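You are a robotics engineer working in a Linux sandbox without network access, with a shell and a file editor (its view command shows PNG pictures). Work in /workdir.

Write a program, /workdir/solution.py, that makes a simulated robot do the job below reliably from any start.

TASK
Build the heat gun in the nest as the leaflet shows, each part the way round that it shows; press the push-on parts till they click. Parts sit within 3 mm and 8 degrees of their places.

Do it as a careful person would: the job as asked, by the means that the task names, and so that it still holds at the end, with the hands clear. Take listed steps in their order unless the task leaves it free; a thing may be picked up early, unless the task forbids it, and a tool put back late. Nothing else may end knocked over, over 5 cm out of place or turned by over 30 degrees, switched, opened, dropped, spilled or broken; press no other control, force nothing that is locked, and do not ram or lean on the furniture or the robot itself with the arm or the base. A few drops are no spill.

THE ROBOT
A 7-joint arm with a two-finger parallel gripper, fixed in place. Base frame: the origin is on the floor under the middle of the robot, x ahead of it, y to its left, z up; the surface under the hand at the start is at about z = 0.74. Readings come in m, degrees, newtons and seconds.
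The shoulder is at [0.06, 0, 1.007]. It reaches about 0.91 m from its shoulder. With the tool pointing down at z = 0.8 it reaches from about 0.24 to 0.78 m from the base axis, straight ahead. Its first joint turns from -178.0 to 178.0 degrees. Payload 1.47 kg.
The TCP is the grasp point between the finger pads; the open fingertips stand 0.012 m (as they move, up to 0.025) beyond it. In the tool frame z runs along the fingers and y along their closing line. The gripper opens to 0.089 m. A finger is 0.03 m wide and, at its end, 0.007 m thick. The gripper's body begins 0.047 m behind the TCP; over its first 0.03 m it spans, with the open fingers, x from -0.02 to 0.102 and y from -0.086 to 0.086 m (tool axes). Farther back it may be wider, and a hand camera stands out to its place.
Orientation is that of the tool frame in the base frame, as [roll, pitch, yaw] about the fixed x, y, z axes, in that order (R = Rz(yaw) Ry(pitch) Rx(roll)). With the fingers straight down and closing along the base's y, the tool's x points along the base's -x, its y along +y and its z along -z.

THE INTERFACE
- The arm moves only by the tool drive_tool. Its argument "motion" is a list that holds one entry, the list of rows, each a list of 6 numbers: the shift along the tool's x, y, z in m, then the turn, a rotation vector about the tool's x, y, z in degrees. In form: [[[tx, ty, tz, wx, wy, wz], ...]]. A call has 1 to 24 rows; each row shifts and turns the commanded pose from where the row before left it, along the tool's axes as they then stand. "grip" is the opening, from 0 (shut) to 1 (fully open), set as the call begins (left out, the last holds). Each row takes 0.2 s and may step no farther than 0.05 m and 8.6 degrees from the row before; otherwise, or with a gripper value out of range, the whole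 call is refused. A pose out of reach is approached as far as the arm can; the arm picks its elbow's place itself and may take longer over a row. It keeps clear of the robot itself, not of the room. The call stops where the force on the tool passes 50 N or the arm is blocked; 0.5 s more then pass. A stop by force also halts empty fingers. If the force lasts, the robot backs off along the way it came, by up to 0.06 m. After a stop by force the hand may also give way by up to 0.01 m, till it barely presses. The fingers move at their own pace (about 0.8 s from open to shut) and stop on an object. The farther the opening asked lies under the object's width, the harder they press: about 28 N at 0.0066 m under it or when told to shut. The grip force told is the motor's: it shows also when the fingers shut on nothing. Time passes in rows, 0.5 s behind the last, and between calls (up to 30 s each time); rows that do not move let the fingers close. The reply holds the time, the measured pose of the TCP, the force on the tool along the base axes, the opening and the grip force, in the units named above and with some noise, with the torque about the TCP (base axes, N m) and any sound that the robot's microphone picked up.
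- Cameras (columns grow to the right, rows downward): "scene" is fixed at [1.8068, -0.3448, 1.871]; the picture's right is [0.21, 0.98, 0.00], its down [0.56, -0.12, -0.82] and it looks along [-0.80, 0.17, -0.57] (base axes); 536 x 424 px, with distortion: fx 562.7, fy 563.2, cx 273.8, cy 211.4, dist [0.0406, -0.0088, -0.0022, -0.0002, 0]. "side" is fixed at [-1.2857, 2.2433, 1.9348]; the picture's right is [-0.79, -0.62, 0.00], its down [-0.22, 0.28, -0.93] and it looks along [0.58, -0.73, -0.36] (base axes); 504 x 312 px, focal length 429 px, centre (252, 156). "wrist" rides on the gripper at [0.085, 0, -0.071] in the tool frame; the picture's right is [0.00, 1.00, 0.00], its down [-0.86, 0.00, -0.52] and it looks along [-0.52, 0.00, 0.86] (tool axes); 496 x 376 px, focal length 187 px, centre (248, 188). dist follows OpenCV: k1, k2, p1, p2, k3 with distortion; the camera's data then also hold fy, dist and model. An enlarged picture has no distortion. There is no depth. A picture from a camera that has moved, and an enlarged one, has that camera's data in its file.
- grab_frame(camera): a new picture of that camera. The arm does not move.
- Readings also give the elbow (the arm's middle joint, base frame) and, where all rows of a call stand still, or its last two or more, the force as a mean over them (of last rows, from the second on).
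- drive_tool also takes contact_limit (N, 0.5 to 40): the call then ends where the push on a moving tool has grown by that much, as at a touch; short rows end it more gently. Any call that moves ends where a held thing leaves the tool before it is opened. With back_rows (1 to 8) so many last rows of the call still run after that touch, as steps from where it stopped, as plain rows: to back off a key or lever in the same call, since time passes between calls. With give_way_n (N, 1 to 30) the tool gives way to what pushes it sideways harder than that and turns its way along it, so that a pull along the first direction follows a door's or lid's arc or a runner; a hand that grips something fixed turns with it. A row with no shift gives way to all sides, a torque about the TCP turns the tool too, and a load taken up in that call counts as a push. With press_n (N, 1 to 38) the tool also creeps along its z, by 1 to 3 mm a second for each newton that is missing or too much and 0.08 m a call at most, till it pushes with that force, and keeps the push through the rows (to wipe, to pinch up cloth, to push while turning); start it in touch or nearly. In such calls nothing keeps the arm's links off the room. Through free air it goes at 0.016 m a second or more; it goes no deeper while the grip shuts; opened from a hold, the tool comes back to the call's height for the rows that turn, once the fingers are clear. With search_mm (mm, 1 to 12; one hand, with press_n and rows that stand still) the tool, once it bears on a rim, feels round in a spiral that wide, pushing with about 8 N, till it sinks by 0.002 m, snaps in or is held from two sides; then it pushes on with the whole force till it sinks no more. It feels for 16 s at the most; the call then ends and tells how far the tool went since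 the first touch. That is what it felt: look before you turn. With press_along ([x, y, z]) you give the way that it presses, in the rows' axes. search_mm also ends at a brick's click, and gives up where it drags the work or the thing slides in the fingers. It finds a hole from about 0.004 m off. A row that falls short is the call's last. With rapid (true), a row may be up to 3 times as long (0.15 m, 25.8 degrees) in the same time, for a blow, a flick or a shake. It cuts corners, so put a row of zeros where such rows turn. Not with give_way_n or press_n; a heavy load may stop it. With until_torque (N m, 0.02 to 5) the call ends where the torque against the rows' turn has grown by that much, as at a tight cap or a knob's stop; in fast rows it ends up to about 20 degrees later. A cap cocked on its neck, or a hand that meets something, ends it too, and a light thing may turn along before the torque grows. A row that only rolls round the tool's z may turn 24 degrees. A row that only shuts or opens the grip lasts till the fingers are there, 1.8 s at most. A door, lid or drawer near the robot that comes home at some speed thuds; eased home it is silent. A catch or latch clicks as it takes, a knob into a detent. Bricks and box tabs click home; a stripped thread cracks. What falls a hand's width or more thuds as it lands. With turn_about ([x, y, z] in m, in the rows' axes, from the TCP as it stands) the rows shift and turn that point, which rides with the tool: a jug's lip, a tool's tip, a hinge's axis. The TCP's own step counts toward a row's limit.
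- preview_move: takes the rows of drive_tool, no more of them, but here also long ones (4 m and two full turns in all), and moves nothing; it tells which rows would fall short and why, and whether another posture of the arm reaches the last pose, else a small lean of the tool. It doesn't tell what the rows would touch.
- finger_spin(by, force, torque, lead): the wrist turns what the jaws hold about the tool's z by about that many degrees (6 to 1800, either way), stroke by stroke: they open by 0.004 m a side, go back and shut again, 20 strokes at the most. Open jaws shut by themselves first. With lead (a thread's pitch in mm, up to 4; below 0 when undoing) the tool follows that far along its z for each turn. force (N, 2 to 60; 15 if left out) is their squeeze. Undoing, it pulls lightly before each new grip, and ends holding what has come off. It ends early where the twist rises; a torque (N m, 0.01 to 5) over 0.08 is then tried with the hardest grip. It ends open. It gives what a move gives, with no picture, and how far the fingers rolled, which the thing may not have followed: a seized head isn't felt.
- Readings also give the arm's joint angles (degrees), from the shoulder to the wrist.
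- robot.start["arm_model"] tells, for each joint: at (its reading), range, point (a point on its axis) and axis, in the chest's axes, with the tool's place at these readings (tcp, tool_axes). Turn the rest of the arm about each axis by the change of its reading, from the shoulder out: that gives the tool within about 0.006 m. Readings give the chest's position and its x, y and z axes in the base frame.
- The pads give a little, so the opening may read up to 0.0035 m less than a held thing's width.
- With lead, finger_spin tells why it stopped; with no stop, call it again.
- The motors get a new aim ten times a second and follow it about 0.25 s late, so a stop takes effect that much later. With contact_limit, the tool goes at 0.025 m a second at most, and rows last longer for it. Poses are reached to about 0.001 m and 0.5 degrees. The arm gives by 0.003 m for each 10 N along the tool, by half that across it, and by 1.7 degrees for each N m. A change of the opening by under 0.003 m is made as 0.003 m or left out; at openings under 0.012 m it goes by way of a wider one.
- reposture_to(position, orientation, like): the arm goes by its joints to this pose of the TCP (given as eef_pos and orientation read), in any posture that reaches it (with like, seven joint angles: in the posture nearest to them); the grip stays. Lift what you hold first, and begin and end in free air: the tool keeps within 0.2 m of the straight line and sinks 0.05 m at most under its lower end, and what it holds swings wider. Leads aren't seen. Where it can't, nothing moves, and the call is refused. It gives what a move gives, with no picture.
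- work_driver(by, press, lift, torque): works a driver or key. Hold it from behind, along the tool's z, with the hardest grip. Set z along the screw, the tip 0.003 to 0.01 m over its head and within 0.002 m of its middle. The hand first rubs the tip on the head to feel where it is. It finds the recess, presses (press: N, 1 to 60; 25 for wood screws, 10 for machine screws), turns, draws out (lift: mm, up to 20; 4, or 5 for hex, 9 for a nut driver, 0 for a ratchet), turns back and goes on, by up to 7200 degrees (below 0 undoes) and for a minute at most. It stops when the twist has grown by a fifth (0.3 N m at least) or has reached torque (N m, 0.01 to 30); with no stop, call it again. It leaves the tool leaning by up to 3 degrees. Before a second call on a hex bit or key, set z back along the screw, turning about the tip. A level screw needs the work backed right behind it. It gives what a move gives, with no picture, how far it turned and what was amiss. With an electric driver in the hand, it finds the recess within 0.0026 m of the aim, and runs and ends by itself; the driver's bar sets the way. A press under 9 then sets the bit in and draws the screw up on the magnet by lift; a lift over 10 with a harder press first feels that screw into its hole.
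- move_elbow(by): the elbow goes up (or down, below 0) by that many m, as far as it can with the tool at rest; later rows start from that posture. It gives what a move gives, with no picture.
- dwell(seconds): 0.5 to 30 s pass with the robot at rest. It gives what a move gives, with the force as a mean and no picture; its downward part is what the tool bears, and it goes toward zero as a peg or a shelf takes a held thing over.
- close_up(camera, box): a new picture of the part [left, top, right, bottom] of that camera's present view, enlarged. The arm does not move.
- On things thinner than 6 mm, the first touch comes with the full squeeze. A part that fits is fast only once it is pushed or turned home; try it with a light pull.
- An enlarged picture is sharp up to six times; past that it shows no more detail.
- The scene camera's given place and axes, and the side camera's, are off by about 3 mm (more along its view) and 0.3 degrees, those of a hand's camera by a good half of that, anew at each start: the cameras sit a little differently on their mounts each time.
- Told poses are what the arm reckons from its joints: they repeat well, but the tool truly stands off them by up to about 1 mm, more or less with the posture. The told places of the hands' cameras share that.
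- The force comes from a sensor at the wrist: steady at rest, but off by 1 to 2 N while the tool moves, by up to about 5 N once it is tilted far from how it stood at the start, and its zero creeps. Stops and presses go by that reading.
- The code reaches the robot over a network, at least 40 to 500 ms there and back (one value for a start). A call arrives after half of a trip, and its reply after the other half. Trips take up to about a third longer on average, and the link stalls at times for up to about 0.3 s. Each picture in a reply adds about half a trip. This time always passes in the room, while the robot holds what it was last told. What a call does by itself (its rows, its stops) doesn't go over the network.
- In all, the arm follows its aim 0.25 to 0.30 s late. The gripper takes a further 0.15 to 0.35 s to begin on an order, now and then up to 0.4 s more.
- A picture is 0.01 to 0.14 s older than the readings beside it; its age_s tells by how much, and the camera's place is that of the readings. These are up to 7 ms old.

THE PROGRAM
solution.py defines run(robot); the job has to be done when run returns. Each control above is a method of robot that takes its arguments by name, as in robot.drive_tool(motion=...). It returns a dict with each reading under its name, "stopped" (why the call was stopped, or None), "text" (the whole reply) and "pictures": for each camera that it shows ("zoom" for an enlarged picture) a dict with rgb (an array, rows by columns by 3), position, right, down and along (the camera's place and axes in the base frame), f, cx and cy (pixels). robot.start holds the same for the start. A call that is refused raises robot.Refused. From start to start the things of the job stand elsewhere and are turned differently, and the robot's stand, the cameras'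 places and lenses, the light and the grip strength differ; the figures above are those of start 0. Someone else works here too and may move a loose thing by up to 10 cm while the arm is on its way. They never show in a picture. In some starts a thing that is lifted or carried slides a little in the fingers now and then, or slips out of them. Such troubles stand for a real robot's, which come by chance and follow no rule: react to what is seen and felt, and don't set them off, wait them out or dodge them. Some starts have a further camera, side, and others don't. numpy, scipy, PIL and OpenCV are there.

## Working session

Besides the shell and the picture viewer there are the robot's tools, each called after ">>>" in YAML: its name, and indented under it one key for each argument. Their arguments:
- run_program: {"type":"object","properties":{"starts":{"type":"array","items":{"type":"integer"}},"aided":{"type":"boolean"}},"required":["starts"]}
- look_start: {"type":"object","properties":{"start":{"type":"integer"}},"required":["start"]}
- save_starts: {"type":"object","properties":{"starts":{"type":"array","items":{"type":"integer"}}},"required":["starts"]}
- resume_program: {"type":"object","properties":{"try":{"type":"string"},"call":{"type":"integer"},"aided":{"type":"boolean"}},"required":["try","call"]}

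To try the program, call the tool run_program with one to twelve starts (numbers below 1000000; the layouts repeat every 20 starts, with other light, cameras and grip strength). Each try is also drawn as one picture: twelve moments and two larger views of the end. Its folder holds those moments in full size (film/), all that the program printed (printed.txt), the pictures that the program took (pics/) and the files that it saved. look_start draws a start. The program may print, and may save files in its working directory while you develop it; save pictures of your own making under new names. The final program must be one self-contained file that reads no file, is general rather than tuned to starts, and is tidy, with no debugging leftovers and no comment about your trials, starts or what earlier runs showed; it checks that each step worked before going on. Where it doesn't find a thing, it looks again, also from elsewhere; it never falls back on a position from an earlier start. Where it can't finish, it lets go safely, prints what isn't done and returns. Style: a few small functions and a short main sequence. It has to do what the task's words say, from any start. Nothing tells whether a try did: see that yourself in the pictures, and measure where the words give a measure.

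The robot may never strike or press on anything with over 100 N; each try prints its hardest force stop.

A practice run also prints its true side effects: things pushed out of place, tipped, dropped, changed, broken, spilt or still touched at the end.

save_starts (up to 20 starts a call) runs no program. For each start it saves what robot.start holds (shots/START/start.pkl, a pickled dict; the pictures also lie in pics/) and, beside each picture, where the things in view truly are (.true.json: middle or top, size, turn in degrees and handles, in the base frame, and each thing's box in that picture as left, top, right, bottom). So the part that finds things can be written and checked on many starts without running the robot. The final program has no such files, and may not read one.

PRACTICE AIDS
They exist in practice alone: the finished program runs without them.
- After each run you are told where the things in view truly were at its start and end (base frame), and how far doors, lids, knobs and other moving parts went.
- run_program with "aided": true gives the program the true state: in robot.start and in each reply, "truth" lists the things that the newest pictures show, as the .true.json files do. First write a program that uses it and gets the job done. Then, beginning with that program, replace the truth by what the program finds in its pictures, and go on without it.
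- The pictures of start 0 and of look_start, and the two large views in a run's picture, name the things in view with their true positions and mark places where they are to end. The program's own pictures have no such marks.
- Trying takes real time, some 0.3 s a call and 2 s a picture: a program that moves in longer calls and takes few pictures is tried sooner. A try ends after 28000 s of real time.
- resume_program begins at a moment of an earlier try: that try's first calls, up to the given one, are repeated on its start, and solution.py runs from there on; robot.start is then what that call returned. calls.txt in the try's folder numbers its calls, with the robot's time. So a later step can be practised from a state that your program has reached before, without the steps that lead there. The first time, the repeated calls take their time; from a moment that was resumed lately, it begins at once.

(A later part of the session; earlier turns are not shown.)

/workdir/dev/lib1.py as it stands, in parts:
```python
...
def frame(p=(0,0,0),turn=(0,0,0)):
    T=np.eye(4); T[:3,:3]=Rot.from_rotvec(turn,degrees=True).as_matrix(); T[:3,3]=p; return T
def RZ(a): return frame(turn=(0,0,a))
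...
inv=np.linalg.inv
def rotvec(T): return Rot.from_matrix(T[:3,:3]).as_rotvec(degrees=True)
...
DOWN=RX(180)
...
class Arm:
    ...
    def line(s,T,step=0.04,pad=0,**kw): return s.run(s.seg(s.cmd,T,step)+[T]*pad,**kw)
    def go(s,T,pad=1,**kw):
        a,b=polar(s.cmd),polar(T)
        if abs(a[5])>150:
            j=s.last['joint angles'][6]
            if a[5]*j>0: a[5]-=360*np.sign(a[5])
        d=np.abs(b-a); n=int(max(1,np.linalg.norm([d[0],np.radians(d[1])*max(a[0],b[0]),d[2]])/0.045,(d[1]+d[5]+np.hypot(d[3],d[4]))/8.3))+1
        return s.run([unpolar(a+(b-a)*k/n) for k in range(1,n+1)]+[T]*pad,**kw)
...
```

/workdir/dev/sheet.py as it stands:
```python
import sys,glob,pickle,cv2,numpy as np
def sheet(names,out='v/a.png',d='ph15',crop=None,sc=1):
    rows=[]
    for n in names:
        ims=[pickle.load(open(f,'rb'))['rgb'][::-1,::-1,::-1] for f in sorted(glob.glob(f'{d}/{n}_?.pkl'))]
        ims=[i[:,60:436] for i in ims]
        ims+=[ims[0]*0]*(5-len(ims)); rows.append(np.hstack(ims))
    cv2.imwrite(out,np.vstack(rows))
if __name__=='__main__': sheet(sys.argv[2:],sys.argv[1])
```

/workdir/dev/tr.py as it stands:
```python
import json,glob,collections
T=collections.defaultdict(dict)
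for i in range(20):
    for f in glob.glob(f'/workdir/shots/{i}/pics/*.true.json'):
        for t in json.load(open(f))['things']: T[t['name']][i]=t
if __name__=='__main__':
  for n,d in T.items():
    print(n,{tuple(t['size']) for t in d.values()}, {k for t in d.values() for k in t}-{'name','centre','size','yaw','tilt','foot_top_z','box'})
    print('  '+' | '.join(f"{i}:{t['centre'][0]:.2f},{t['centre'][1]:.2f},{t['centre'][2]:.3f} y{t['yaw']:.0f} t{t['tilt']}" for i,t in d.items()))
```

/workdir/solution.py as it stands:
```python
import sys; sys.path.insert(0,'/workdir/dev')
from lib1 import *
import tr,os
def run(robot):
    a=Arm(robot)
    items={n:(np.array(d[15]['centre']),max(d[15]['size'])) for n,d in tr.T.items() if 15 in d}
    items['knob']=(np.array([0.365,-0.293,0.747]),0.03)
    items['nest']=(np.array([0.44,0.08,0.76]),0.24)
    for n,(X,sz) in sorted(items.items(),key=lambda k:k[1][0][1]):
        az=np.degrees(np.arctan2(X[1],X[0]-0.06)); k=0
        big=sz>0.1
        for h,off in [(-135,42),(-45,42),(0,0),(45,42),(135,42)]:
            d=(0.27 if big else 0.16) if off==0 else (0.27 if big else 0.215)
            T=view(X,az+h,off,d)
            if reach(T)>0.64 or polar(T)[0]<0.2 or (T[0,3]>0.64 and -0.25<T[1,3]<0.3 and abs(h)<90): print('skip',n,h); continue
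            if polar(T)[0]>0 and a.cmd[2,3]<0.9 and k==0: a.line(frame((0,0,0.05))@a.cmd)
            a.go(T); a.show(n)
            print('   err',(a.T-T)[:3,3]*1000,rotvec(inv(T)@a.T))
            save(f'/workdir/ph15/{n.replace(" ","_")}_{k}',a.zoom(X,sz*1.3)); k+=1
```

View /workdir/v/b.png

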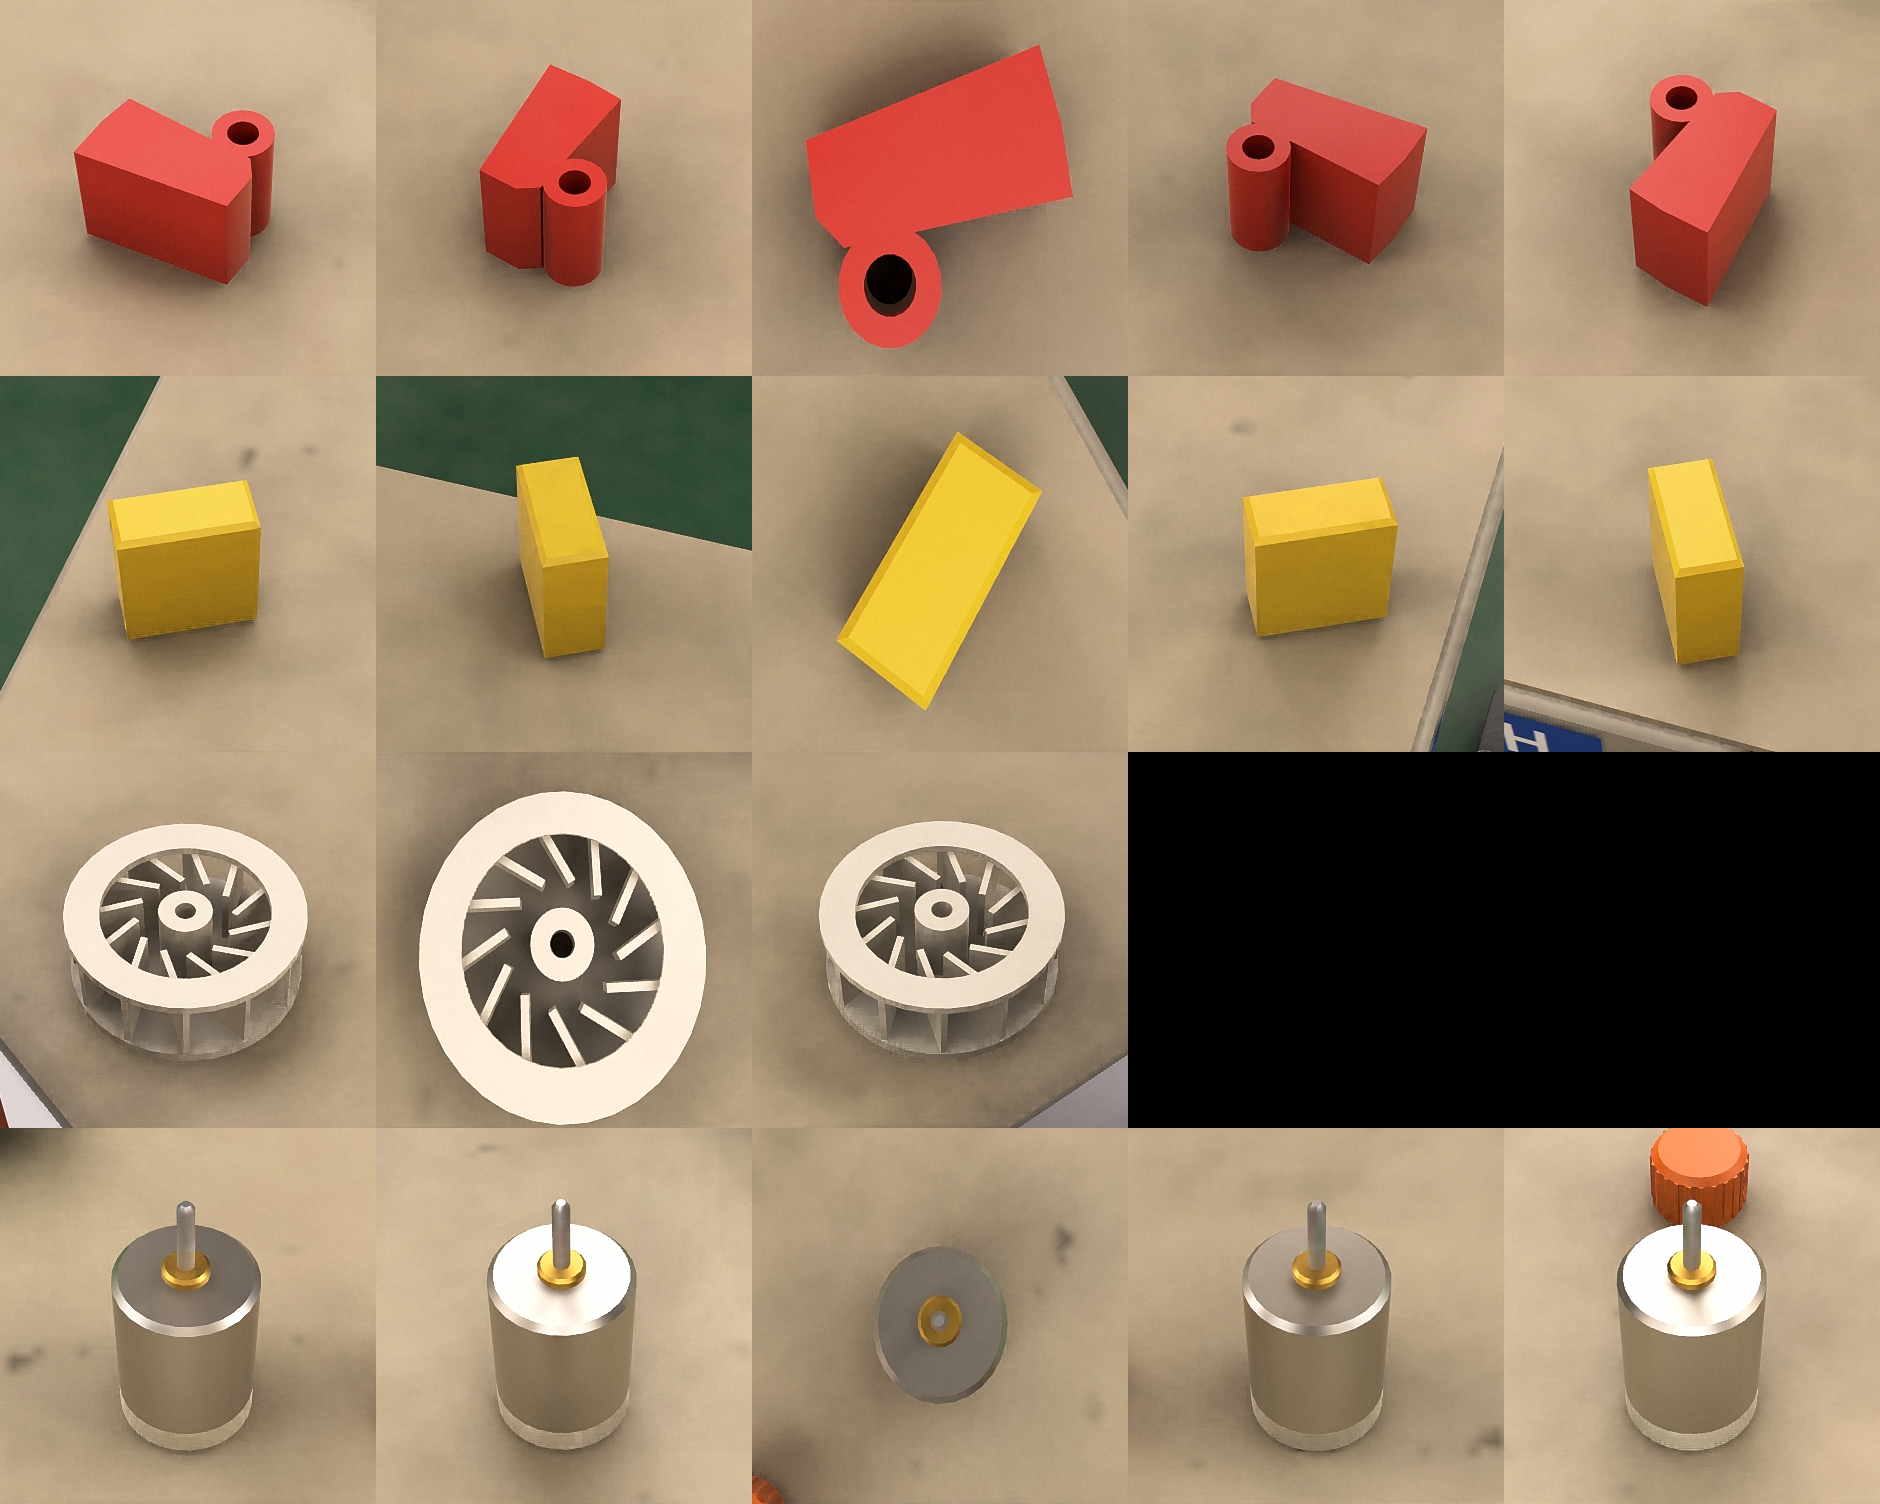

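View /workdir/v/c.png

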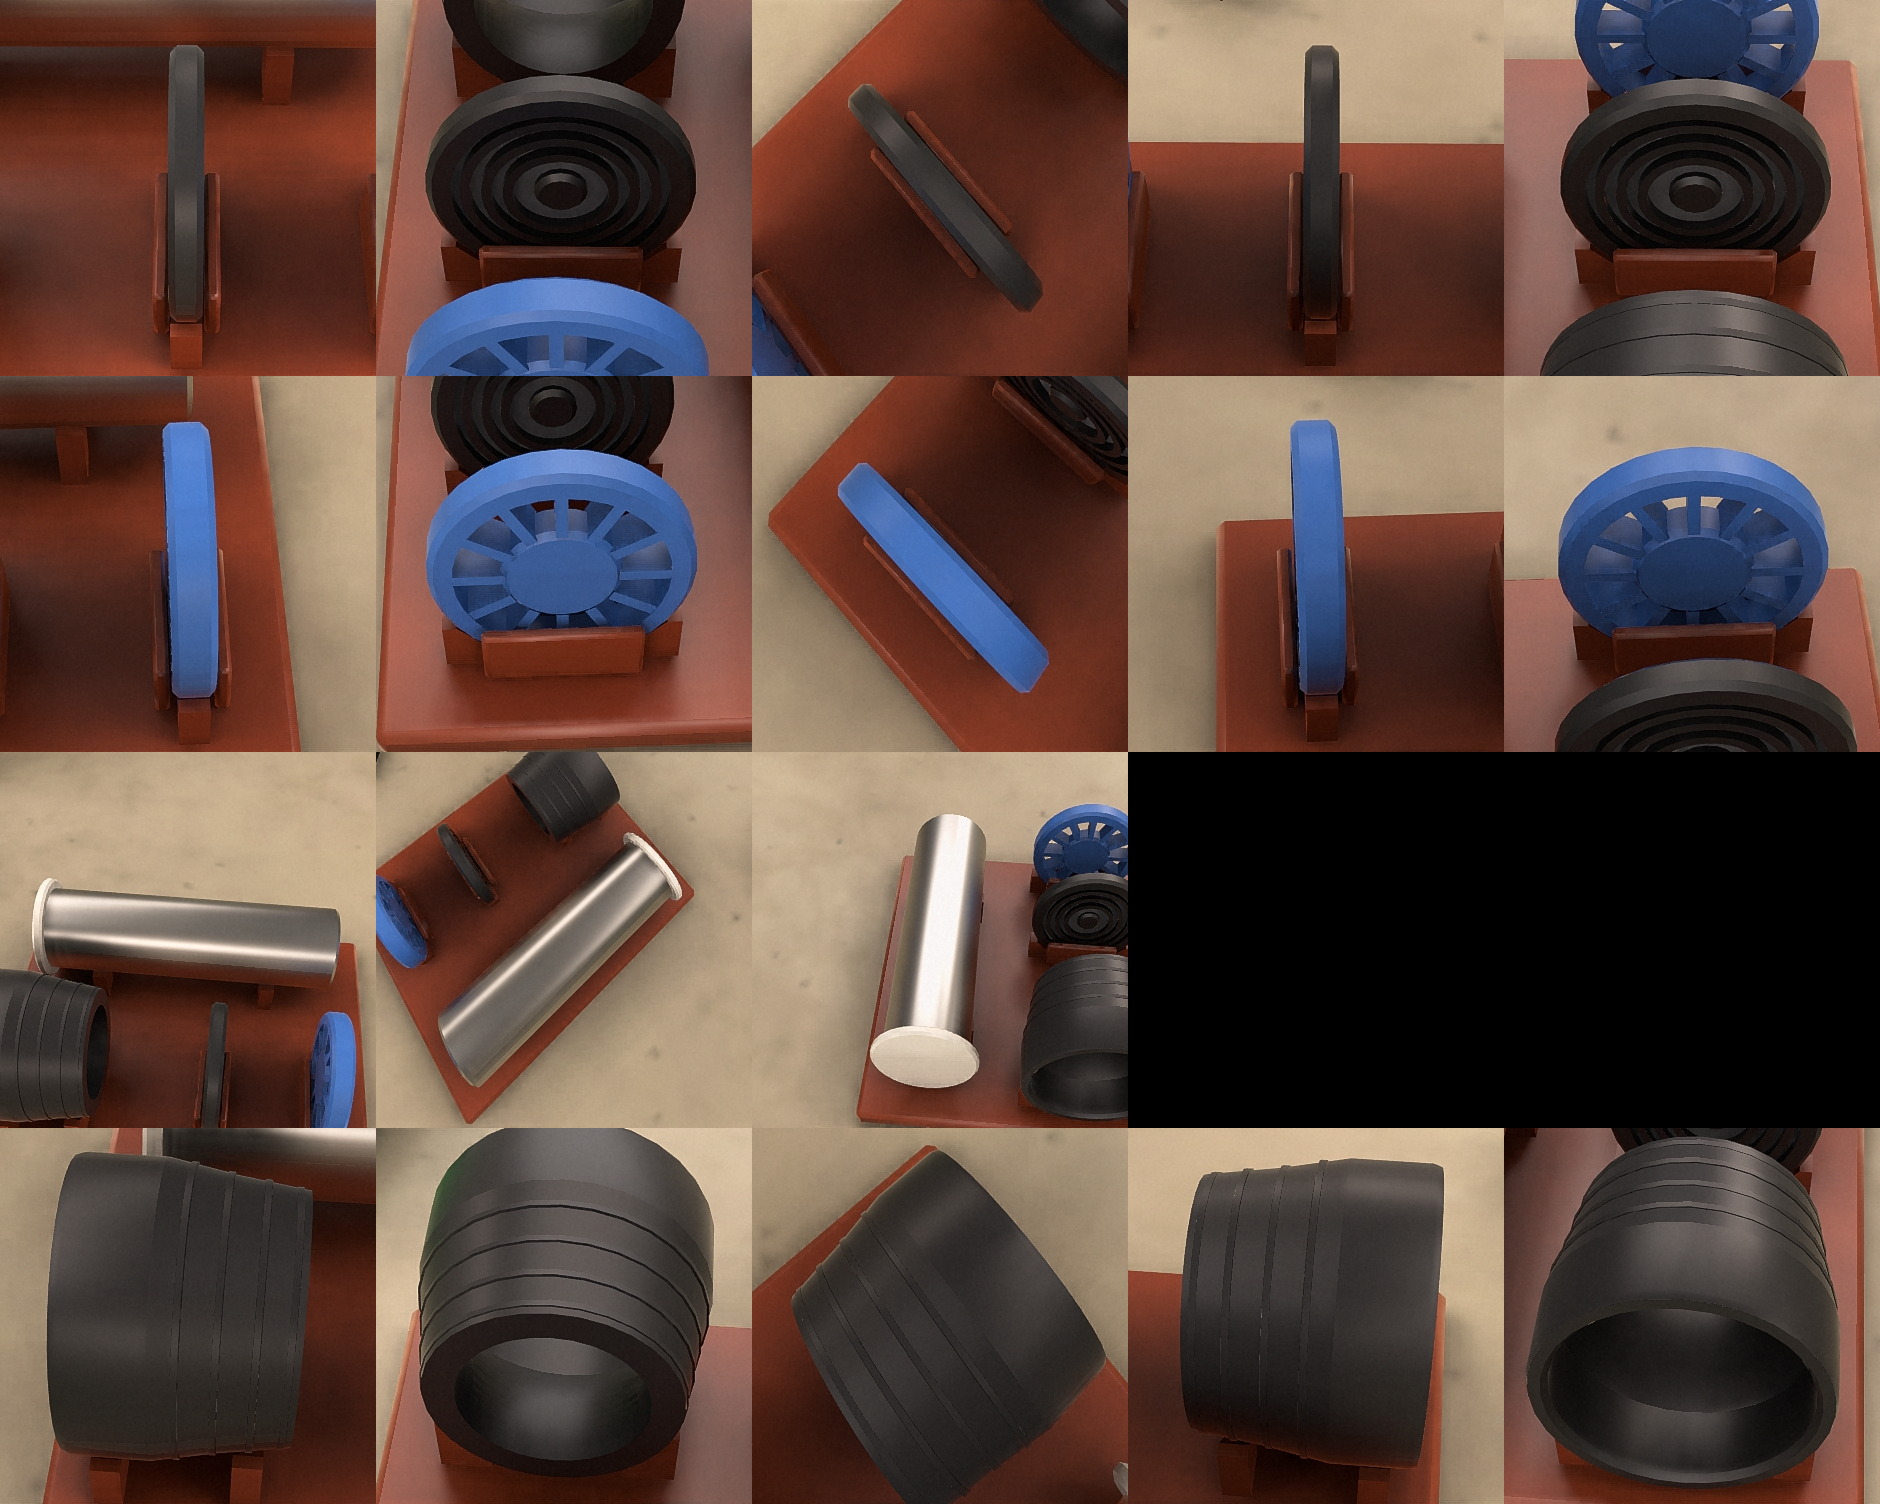

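View /workdir/v/d.png

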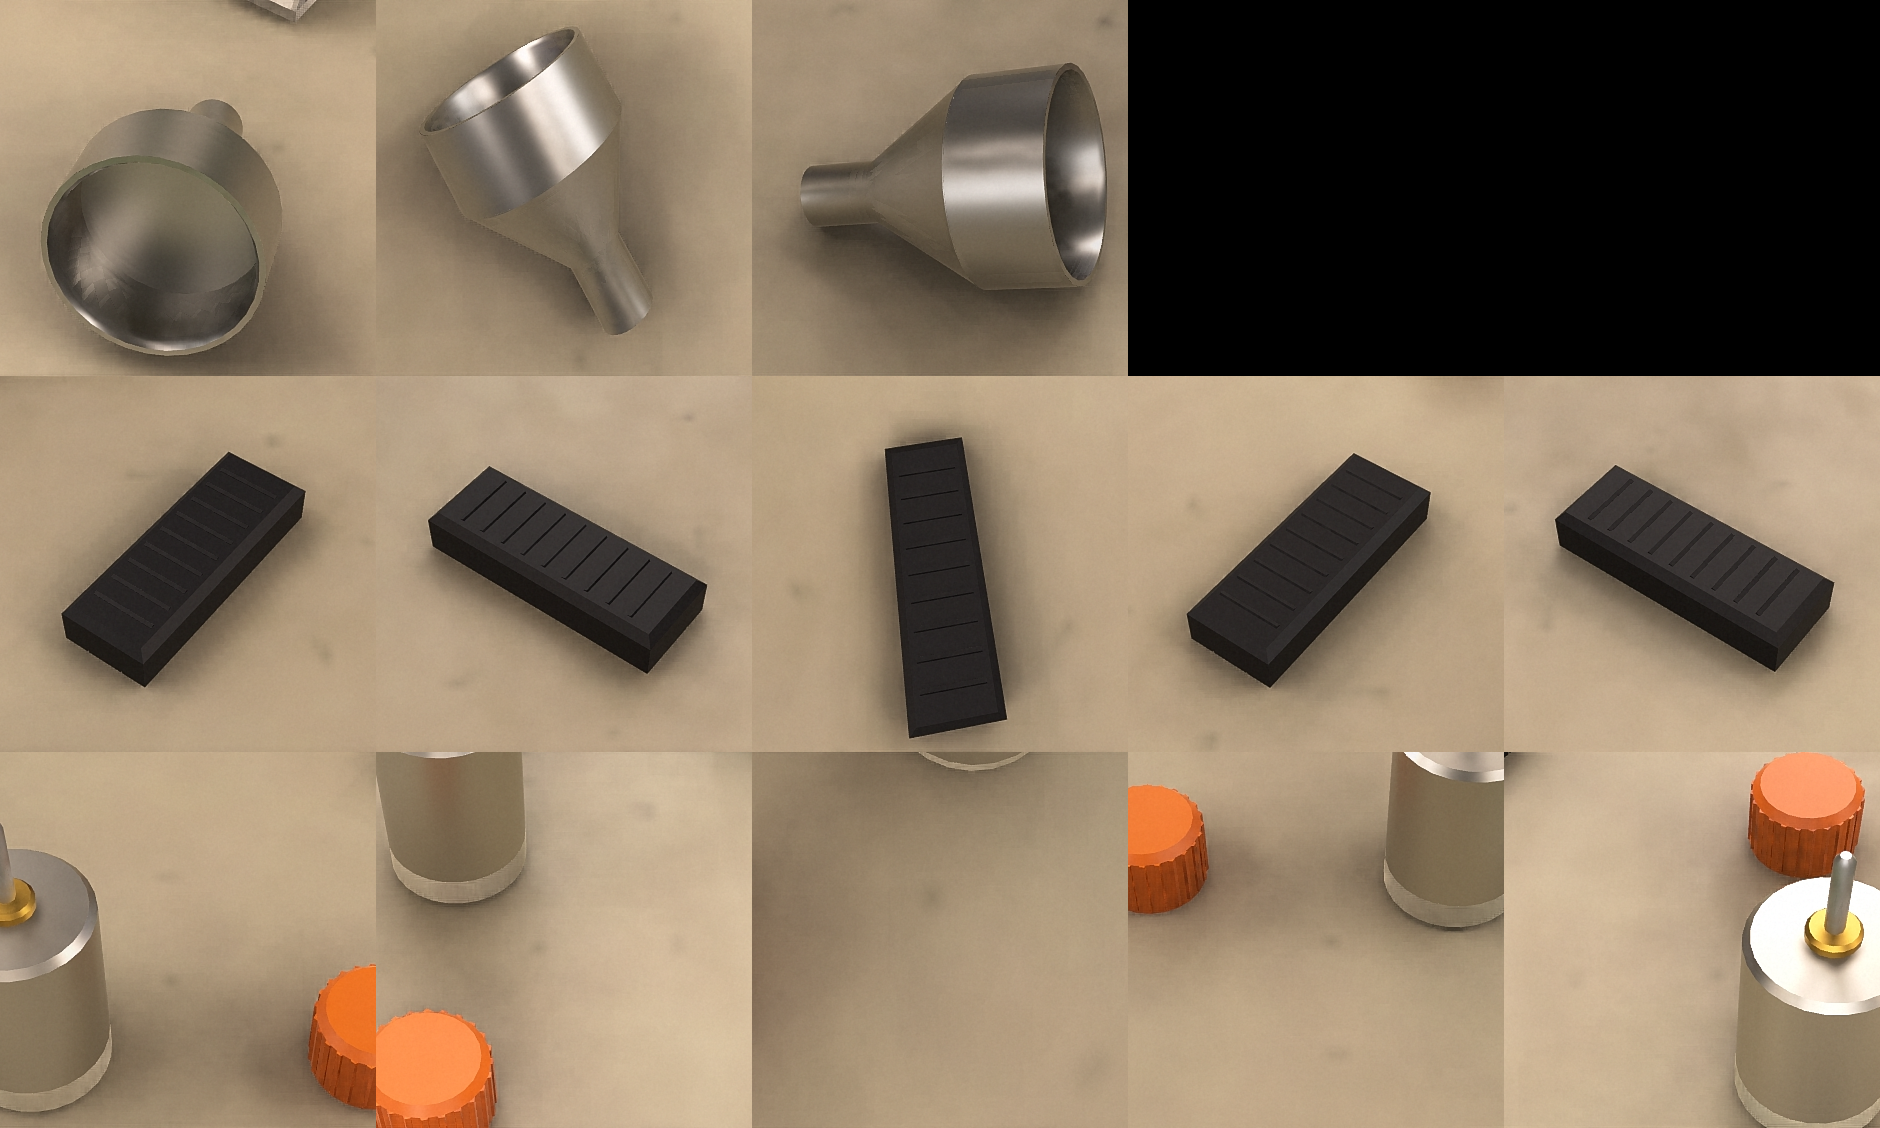

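```bash
cd /workdir
python3 dev/sheet.py v/a.png lower_housing_half upper_housing_half nest
```

```text
(no output)
```

View /workdir/v/a.png

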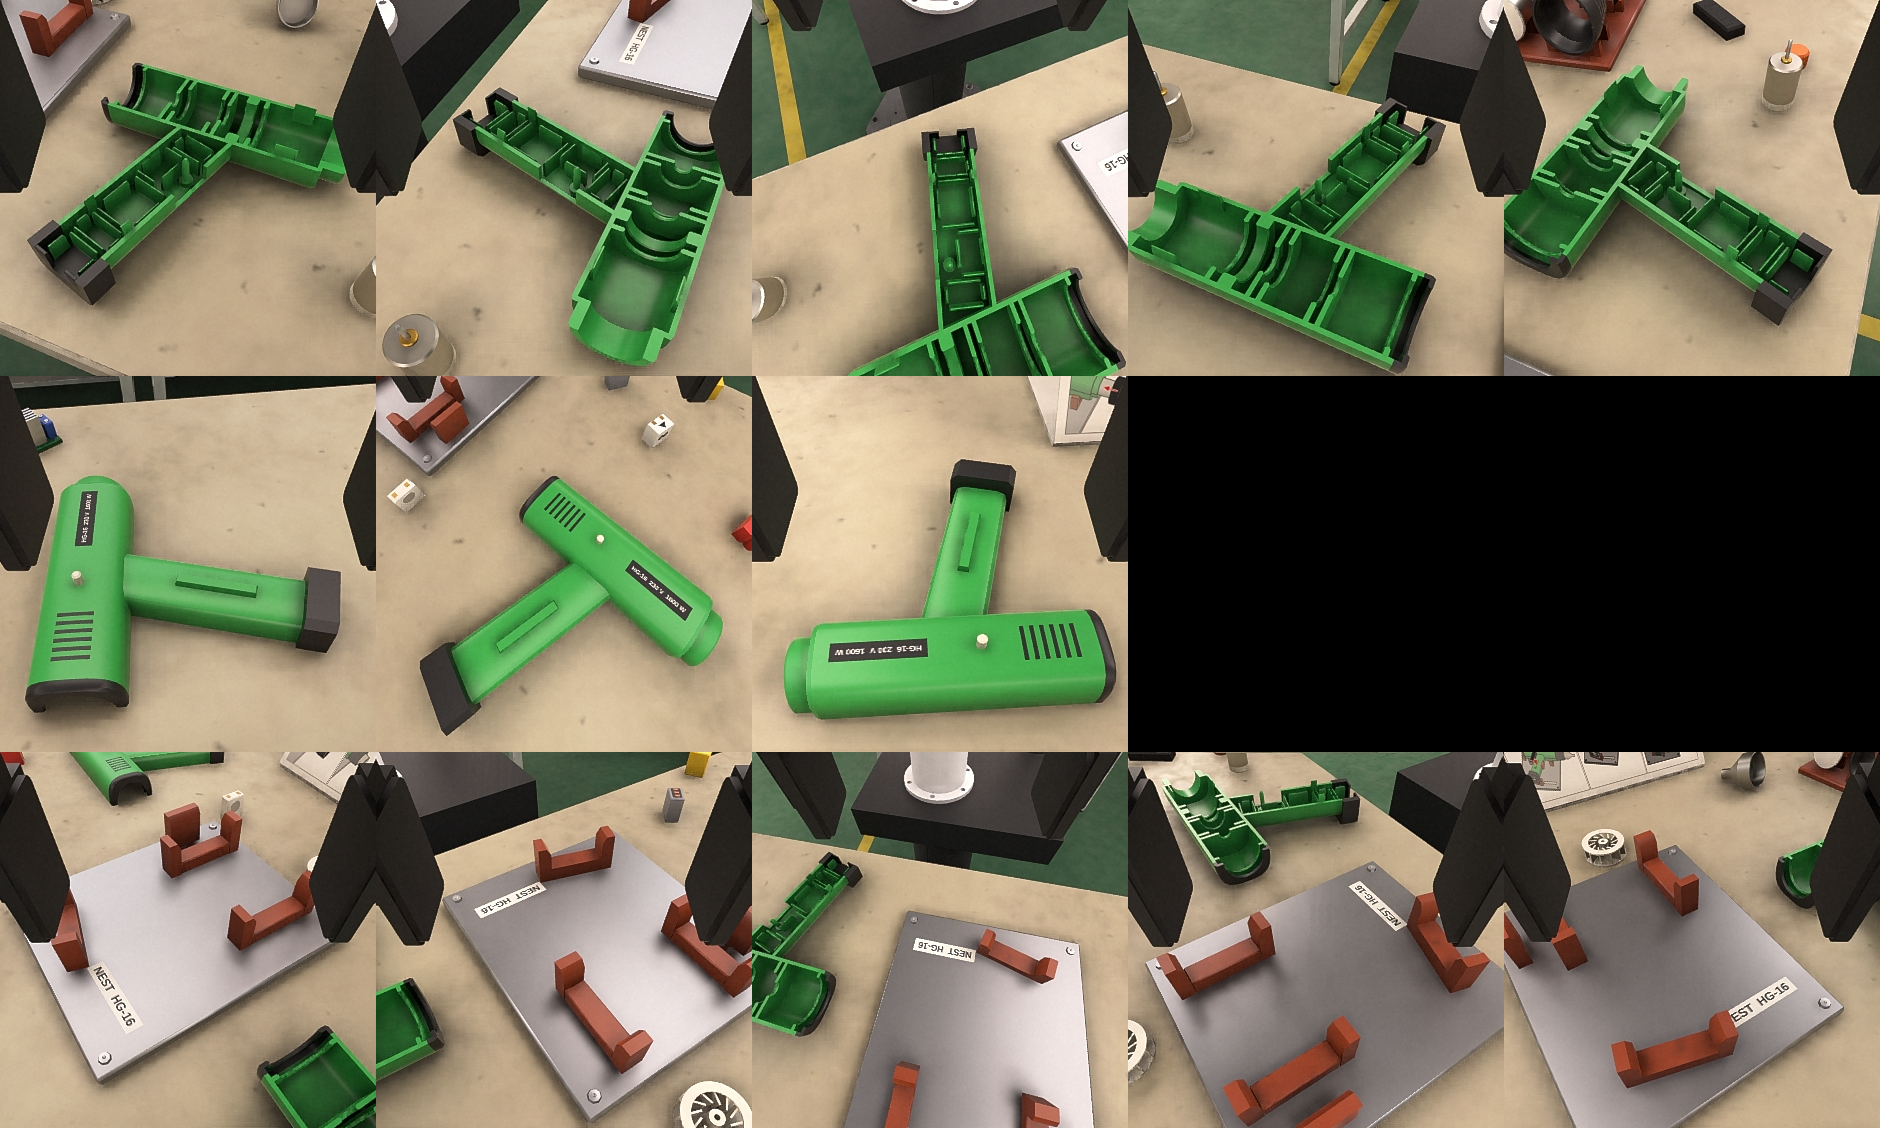

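```bash
cd /workdir; cat > dev/e4.py <<'E'
import sys; sys.path.insert(0,'/workdir/dev')
from lib1 import *
def run(robot):
    a=Arm(robot)
    def err(T,t=''): print(t,np.round((a.T-T)[:3,3]*1000,1),np.round(rotvec(inv(T)@a.T),1),a.last['joint angles'],a.last['time'])
    for X,h in [((0.45,0.05,0.93),0),((0.5,0.1,0.93),80)]:
        T=frame(X)@RZ(h)@DOWN
        a.go(T); err(T,'go')
        for i in range(5):
            a.cmd=a.T; a.line(T,pad=1); err(T,' fix')
        for i in range(6):
            T=frame((0,0,-0.002))@T; a.line(T); err(T,' dn2')
        for i in range(4):
            T=frame((0,0,-0.008))@T; a.line(T,step=0.002); err(T,' dn8')
        for i in range(3):
            T=frame((0,0,-0.008))@T; a.line(T,contact_limit=5); err(T,' cl8')
        for i in range(8):
            T=frame((0,0.0003,0))@T; a.line(T); err(T,' y.3')
        for i in range(3):
            a.run([frame((0,0,0.005))@T,T,T]); err(T,' wig')
E
cp dev/e4.py solution.py
```

```text
(no output)
```

>>> run_program:
  starts: [15]

```text
start 15: the program ran to its end; ended at 72 s after 60 calls; force stops 0; side effects: none; picture: runs/008_start15/film.png
truly, at the start (base frame, m): lower housing half middle [0.37, -0.13, 0.758], turned -93.0 degrees; air grille middle [0.555, -0.334, 0.774], turned 12.0 degrees; vane ring middle [0.563, -0.377, 0.774], turned 9.0 degrees; heater cartridge middle [0.616, -0.305, 0.772], turned 5.0 degrees; fan motor middle [0.343, -0.266, 0.767], turned -7.0 degrees; ceramic cutout middle [0.599, 0.228, 0.754], turned 179.0 degrees; trigger switch middle [0.33, 0.31, 0.754], turned -125.0 degrees; speed board middle [0.475, 0.606, 0.754], turned 124.0 degrees; block capacitor middle [0.27, 0.413, 0.754], turned -151.0 degrees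; mains inlet middle [0.377, 0.391, 0.755], turned 164.0 degrees; trigger middle [0.421, 0.518, 0.751], turned -115.0 degrees; fan wheel middle [0.611, 0.082, 0.748], turned 76.0 degrees; upper housing half middle [0.595, 0.421, 0.759], turned 86.0 degrees; heat shield middle [0.542, -0.268, 0.778], turned -79.0 degrees; spot nozzle middle [0.651, -0.136, 0.755], turned 109.0 degrees; grip pad middle [0.435, -0.367, 0.745], turned -111.0 degrees
truly, at the end (base frame, m): lower housing half middle [0.37, -0.13, 0.758], turned -93.0 degrees; heater cartridge middle [0.616, -0.305, 0.772], turned 5.0 degrees; fan motor middle [0.343, -0.266, 0.767], turned -7.0 degrees; ceramic cutout middle [0.599, 0.228, 0.754], turned 179.0 degrees; trigger switch middle [0.33, 0.31, 0.754], turned -125.0 degrees; speed board middle [0.475, 0.606, 0.754], turned 124.0 degrees; block capacitor middle [0.27, 0.413, 0.754], turned -151.0 degrees; mains inlet middle [0.377, 0.391, 0.755], turned 164.0 degrees; trigger middle [0.421, 0.518, 0.751], turned -115.0 degrees; fan wheel middle [0.611, 0.082, 0.748], turned 76.0 degrees; upper housing half middle [0.595, 0.421, 0.759], turned 86.0 degrees; heat shield middle [0.542, -0.268, 0.778], turned -79.0 degrees; grip pad middle [0.435, -0.367, 0.745], turned -111.0 degrees; heat knob middle [0.343, -0.327, 0.747], turned -42.0 degrees; leaflet middle [0.821, 0.081, 0.873], turned -93.0 degrees; parts rest middle [0.579, -0.314, 0.751], turned -79.0 degrees
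[ 0.   0.1 -0.2] [38.2, -1.4, -25.4, 124.8, -0.6, 56.5, -67.0] 41.2
 fix [0.2 0.1 0.9] [-0.   0.1  0.3] [38.3, -1.3, -25.3, 124.5, -0.6, 56.7, -66.4] 42.3
 fix [ 0.1 -0.1 -0.4] [0.2 0.  0.1] [38.2, -1.1, -25.3, 124.4, -0.5, 56.8, -66.8] 43.4
 fix [ 0.   0.  -0.4] [0.2 0.  0.1] [38.2, -1.1, -25.3, 124.4, -0.5, 56.8, -66.8] 44.5
 fix [0.  0.1 0.6] [0.2 0.  0.1] [38.2, -1.2, -25.3, 124.3, -0.5, 56.9, -66.7] 45.6
 dn2 [-0.3  0.1  0.6] [0.2 0.  0.1] [38.2, -1.0, -25.3, 124.5, -0.4, 56.6, -66.8] 46.5
 dn2 [-0.3 -0.1  0.5] [0.2 0.  0.1] [38.2, -0.8, -25.3, 124.7, -0.4, 56.3, -66.8] 47.4
 dn2 [-0.2  0.1  0.3] [0.2 0.  0.1] [38.2, -0.6, -25.3, 124.9, -0.3, 55.9, -66.9] 48.3
 dn2 [-0.1  0.2  0.3] [0.2 0.  0.1] [38.1, -0.5, -25.3, 125.1, -0.2, 55.6, -67.0] 49.2
 dn2 [-0.3  0.   0.3] [0.3 0.  0.1] [38.1, -0.3, -25.3, 125.3, -0.1, 55.2, -67.1] 50.1
 dn2 [-0.3  0.   0.1] [0.3 0.  0.1] [38.1, -0.1, -25.3, 125.5, 0.0, 54.9, -67.1] 51.0
 dn8 [0.3 0.5 0.7] [0.2 0.  0.1] [38.0, 0.6, -25.2, 126.0, 0.4, 53.6, -67.4] 52.7
 dn8 [ 0.4 -0.1  0.6] [-0.  -0.2 -0.1] [37.9, 1.3, -25.1, 126.8, 0.5, 52.1, -67.6] 54.4
 dn8 [0.6 0.3 0.4] [-0.  -0.2 -0.1] [37.8, 2.1, -25.0, 127.4, 0.9, 50.8, -67.9] 56.1
 dn8 [0.3 0.1 0.1] [-0.  -0.2 -0.1] [37.6, 2.8, -25.0, 128.1, 1.4, 49.5, -68.3] 57.8
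 cl8 [0.5 0.2 0.5] [-0.  -0.2 -0.1] [37.5, 3.7, -24.9, 128.6, 1.8, 48.2, -68.6] 58.8
 cl8 [0.2 0.  0.4] [-0.  -0.2 -0.1] [37.3, 4.5, -24.7, 129.1, 2.4, 46.9, -69.0] 59.8
 cl8 [ 0.1 -0.1  0.2] [ 0.1 -0.2 -0.1] [37.2, 5.4, -24.6, 129.6, 2.9, 45.6, -69.4] 60.8
 y.3 [ 0.1 -0.4  0.2] [-0.  -0.2 -0.1] [37.2, 5.4, -24.6, 129.7, 2.9, 45.5, -69.4] 61.7
 y.3 [-0.1  0.2  0.4] [-0.  -0.2 -0.1] [37.3, 5.4, -24.5, 129.7, 2.9, 45.5, -69.3] 62.6
 y.3 [-0.1 -0.3  0.4] [-0.  -0.2 -0.1] [37.3, 5.4, -24.5, 129.7, 2.9, 45.5, -69.3] 63.5
 y.3 [-0.1 -0.6  0.4] [-0.  -0.2 -0.1] [37.3, 5.4, -24.5, 129.7, 2.9, 45.5, -69.3] 64.4
 y.3 [-0.5  0.4  0.3] [-0.  -0.2 -0.1] [37.3, 5.3, -24.5, 129.7, 2.9, 45.5, -69.1] 65.3
 y.3 [-0.5  0.   0.3] [-0.  -0.2 -0.1] [37.3, 5.3, -24.5, 129.7, 2.9, 45.5, -69.1] 66.2
 y.3 [-0.5 -0.3  0.3] [-0.  -0.2 -0.1] [37.3, 5.3, -24.5, 129.7, 2.9, 45.5, -69.1] 67.2
 y.3 [-0.1  0.5  0.4] [-0.  -0.2 -0.1] [37.4, 5.5, -24.4, 129.5, 3.0, 45.6, -69.1] 68.0
 wig [-0.4  0.3  0.9] [-0.  -0.2 -0.1] [37.3, 5.4, -24.3, 129.6, 2.9, 45.7, -69.0] 69.3
 wig [-0.8  0.3  0.6] [-0.  -0.2 -0.1] [37.2, 5.3, -24.3, 129.7, 2.8, 45.6, -69.0] 70.7
 wig [-0.4  0.4  0.3] [-0.  -0.2 -0.1] [37.2, 5.4, -24.2, 129.6, 2.9, 45.6, -69.0] 72.0
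```

```bash
cd /workdir; cat runs/008*/printed.txt
```

```text
go [0.  0.1 0.1] [ 0.1 -0.2  0.2] [34.7, -13.3, -26.2, 135.8, -6.9, 56.6, 13.1] 5.3
 fix [0.  0.3 0.3] [-0.2  0.4 -0.4] [34.6, -13.8, -26.0, 136.4, -7.6, 55.9, 13.2] 6.4
 fix [ 0.2 -0.7  0.5] [ 0.1 -0.2  0.2] [34.6, -13.3, -26.3, 135.8, -6.9, 56.6, 12.9] 7.5
 fix [ 0.   0.4 -0.6] [ 0.1 -0.2  0.1] [34.6, -13.3, -26.2, 135.9, -6.8, 56.4, 13.0] 8.6
 fix [ 0.  -0.3  0.4] [-0.2  0.4  0.1] [34.5, -13.8, -25.9, 136.4, -7.6, 56.0, 13.6] 9.7
 fix [-0.2  0.3 -0.3] [ 0.1 -0.2 -0.3] [34.7, -13.3, -26.2, 135.9, -6.8, 56.5, 12.5] 10.8
 dn2 [-0.2  0.2 -0.3] [ 0.1 -0.2 -0.3] [34.6, -13.1, -26.2, 136.1, -6.8, 56.1, 12.5] 11.7
 dn2 [ 0.   0.2 -0.3] [ 0.1 -0.2 -0.3] [34.6, -12.9, -26.3, 136.3, -6.7, 55.7, 12.4] 12.6
 dn2 [ 0.1  0.2 -0.5] [ 0.1 -0.2 -0.3] [34.6, -12.7, -26.3, 136.5, -6.6, 55.4, 12.3] 13.5
 dn2 [0.1 0.1 0.5] [ 0.1 -0.2 -0.3] [34.6, -12.6, -26.3, 136.6, -6.6, 55.1, 12.3] 14.4
 dn2 [0.  0.1 0.4] [ 0.1 -0.2 -0.3] [34.6, -12.5, -26.4, 136.8, -6.6, 54.8, 12.2] 15.3
 dn2 [0.  0.2 0.4] [ 0.1 -0.2 -0.3] [34.6, -12.3, -26.4, 137.0, -6.5, 54.4, 12.2] 16.2
 dn8 [-0.5  0.5  0.4] [ 0.1 -0.2 -0.3] [34.5, -11.6, -26.5, 137.8, -6.3, 53.0, 12.0] 17.9
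 dn8 [-0.1  0.5  0.3] [ 0.1 -0.2 -0.3] [34.5, -10.7, -26.6, 138.5, -5.9, 51.5, 11.7] 19.6
 dn8 [-0.5  0.4 -0.3] [ 0.1 -0.2 -0.3] [34.5, -9.9, -26.7, 139.3, -5.6, 49.8, 11.4] 21.3
 dn8 [-0.7  0.1 -0.6] [ 0.1 -0.2 -0.3] [34.5, -9.0, -26.8, 140.0, -5.2, 48.3, 11.1] 23.0
 cl8 [-0.4  0.6  0.3] [ 0.1 -0.2 -0.3] [34.5, -8.0, -27.0, 140.5, -4.7, 47.0, 10.7] 24.0
 cl8 [ 0.  -0.5  0.1] [ 0.1 -0.3 -0.3] [34.4, -6.9, -27.1, 141.0, -4.2, 45.5, 10.1] 25.0
 cl8 [-1.   0.3  0.1] [ 0.1 -0.2 -0.3] [34.5, -6.1, -27.1, 141.7, -3.8, 44.0, 9.9] 26.1
 y.3 [0.  0.1 0.1] [ 0.1 -0.2 -0.3] [34.5, -5.9, -27.1, 141.6, -3.7, 43.9, 9.8] 26.9
 y.3 [ 0.  -0.2  0.2] [ 0.1 -0.2 -0.3] [34.5, -5.9, -27.1, 141.6, -3.7, 43.9, 9.8] 27.9
 y.3 [-0.3  0.6  0.1] [ 0.1 -0.2 -0.4] [34.5, -5.9, -27.0, 141.6, -3.7, 43.9, 9.9] 28.8
 y.3 [-0.3  0.2  0.2] [ 0.1 -0.2 -0.3] [34.5, -5.9, -27.0, 141.6, -3.7, 43.9, 9.9] 29.6
 y.3 [-0.3 -0.1  0.2] [ 0.1 -0.2 -0.3] [34.5, -5.9, -27.0, 141.6, -3.7, 43.9, 9.9] 30.6
 y.3 [-0.3 -0.4  0.2] [ 0.1 -0.2 -0.3] [34.5, -5.9, -27.0, 141.6, -3.7, 43.9, 9.9] 31.4
 y.3 [-0.8  0.4  0.3] [ 0.1 -0.2 -0.4] [34.6, -5.9, -27.0, 141.6, -3.7, 43.9, 10.1] 32.4
 y.3 [-0.8 -0.   0.3] [ 0.1 -0.2 -0.3] [34.6, -5.9, -27.0, 141.6, -3.7, 43.9, 10.1] 33.2
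 wig [-0.5 -0.   0. ] [ 0.1 -0.2 -0.3] [34.5, -5.8, -26.9, 141.6, -3.6, 43.9, 10.0] 34.6
 wig [-0.2 -0.  -0.1] [ 0.1 -0.2 -0.3] [34.5, -5.8, -26.8, 141.5, -3.6, 43.9, 10.0] 35.9
 wig [-0.8 -0.3 -0.4] [ 0.1 -0.2 -0.3] [34.4, -5.8, -26.8, 141.7, -3.6, 43.8, 10.0] 37.2
go [ 0.   1.2 -0.1] [ 0.  -0.  -0.3] [38.4, -1.2, -25.3, 124.5, -0.5, 56.5, -67.0] 40.1
 fix [-0.6 -1.1 -0.5] [ 0.   0.1 -0.2] [38.2, -1.4, -25.4, 124.8, -0.6, 56.5, -67.0] 41.2
 fix [0.2 0.1 0.9] [-0.   0.1  0.3] [38.3, -1.3, -25.3, 124.5, -0.6, 56.7, -66.4] 42.3
 fix [ 0.1 -0.1 -0.4] [0.2 0.  0.1] [38.2, -1.1, -25.3, 124.4, -0.5, 56.8, -66.8] 43.4
 fix [ 0.   0.  -0.4] [0.2 0.  0.1] [38.2, -1.1, -25.3, 124.4, -0.5, 56.8, -66.8] 44.5
 fix [0.  0.1 0.6] [0.2 0.  0.1] [38.2, -1.2, -25.3, 124.3, -0.5, 56.9, -66.7] 45.6
 dn2 [-0.3  0.1  0.6] [0.2 0.  0.1] [38.2, -1.0, -25.3, 124.5, -0.4, 56.6, -66.8] 46.5
 dn2 [-0.3 -0.1  0.5] [0.2 0.  0.1] [38.2, -0.8, -25.3, 124.7, -0.4, 56.3, -66.8] 47.4
 dn2 [-0.2  0.1  0.3] [0.2 0.  0.1] [38.2, -0.6, -25.3, 124.9, -0.3, 55.9, -66.9] 48.3
 dn2 [-0.1  0.2  0.3] [0.2 0.  0.1] [38.1, -0.5, -25.3, 125.1, -0.2, 55.6, -67.0] 49.2
 dn2 [-0.3  0.   0.3] [0.3 0.  0.1] [38.1, -0.3, -25.3, 125.3, -0.1, 55.2, -67.1] 50.1
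 dn2 [-0.3  0.   0.1] [0.3 0.  0.1] [38.1, -0.1, -25.3, 125.5, 0.0, 54.9, -67.1] 51.0
 dn8 [0.3 0.5 0.7] [0.2 0.  0.1] [38.0, 0.6, -25.2, 126.0, 0.4, 53.6, -67.4] 52.7
 dn8 [ 0.4 -0.1  0.6] [-0.  -0.2 -0.1] [37.9, 1.3, -25.1, 126.8, 0.5, 52.1, -67.6] 54.4
 dn8 [0.6 0.3 0.4] [-0.  -0.2 -0.1] [37.8, 2.1, -25.0, 127.4, 0.9, 50.8, -67.9] 56.1
 dn8 [0.3 0.1 0.1] [-0.  -0.2 -0.1] [37.6, 2.8, -25.0, 128.1, 1.4, 49.5, -68.3] 57.8
 cl8 [0.5 0.2 0.5] [-0.  -0.2 -0.1] [37.5, 3.7, -24.9, 128.6, 1.8, 48.2, -68.6] 58.8
 cl8 [0.2 0.  0.4] [-0.  -0.2 -0.1] [37.3, 4.5, -24.7, 129.1, 2.4, 46.9, -69.0] 59.8
 cl8 [ 0.1 -0.1  0.2] [ 0.1 -0.2 -0.1] [37.2, 5.4, -24.6, 129.6, 2.9, 45.6, -69.4] 60.8
 y.3 [ 0.1 -0.4  0.2] [-0.  -0.2 -0.1] [37.2, 5.4, -24.6, 129.7, 2.9, 45.5, -69.4] 61.7
 y.3 [-0.1  0.2  0.4] [-0.  -0.2 -0.1] [37.3, 5.4, -24.5, 129.7, 2.9, 45.5, -69.3] 62.6
 y.3 [-0.1 -0.3  0.4] [-0.  -0.2 -0.1] [37.3, 5.4, -24.5, 129.7, 2.9, 45.5, -69.3] 63.5
 y.3 [-0.1 -0.6  0.4] [-0.  -0.2 -0.1] [37.3, 5.4, -24.5, 129.7, 2.9, 45.5, -69.3] 64.4
 y.3 [-0.5  0.4  0.3] [-0.  -0.2 -0.1] [37.3, 5.3, -24.5, 129.7, 2.9, 45.5, -69.1] 65.3
 y.3 [-0.5  0.   0.3] [-0.  -0.2 -0.1] [37.3, 5.3, -24.5, 129.7, 2.9, 45.5, -69.1] 66.2
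 y.3 [-0.5 -0.3  0.3] [-0.  -0.2 -0.1] [37.3, 5.3, -24.5, 129.7, 2.9, 45.5, -69.1] 67.2
 y.3 [-0.1  0.5  0.4] [-0.  -0.2 -0.1] [37.4, 5.5, -24.4, 129.5, 3.0, 45.6, -69.1] 68.0
 wig [-0.4  0.3  0.9] [-0.  -0.2 -0.1] [37.3, 5.4, -24.3, 129.6, 2.9, 45.7, -69.0] 69.3
 wig [-0.8  0.3  0.6] [-0.  -0.2 -0.1] [37.2, 5.3, -24.3, 129.7, 2.8, 45.6, -69.0] 70.7
 wig [-0.4  0.4  0.3] [-0.  -0.2 -0.1] [37.2, 5.4, -24.2, 129.6, 2.9, 45.6, -69.0] 72.0
```

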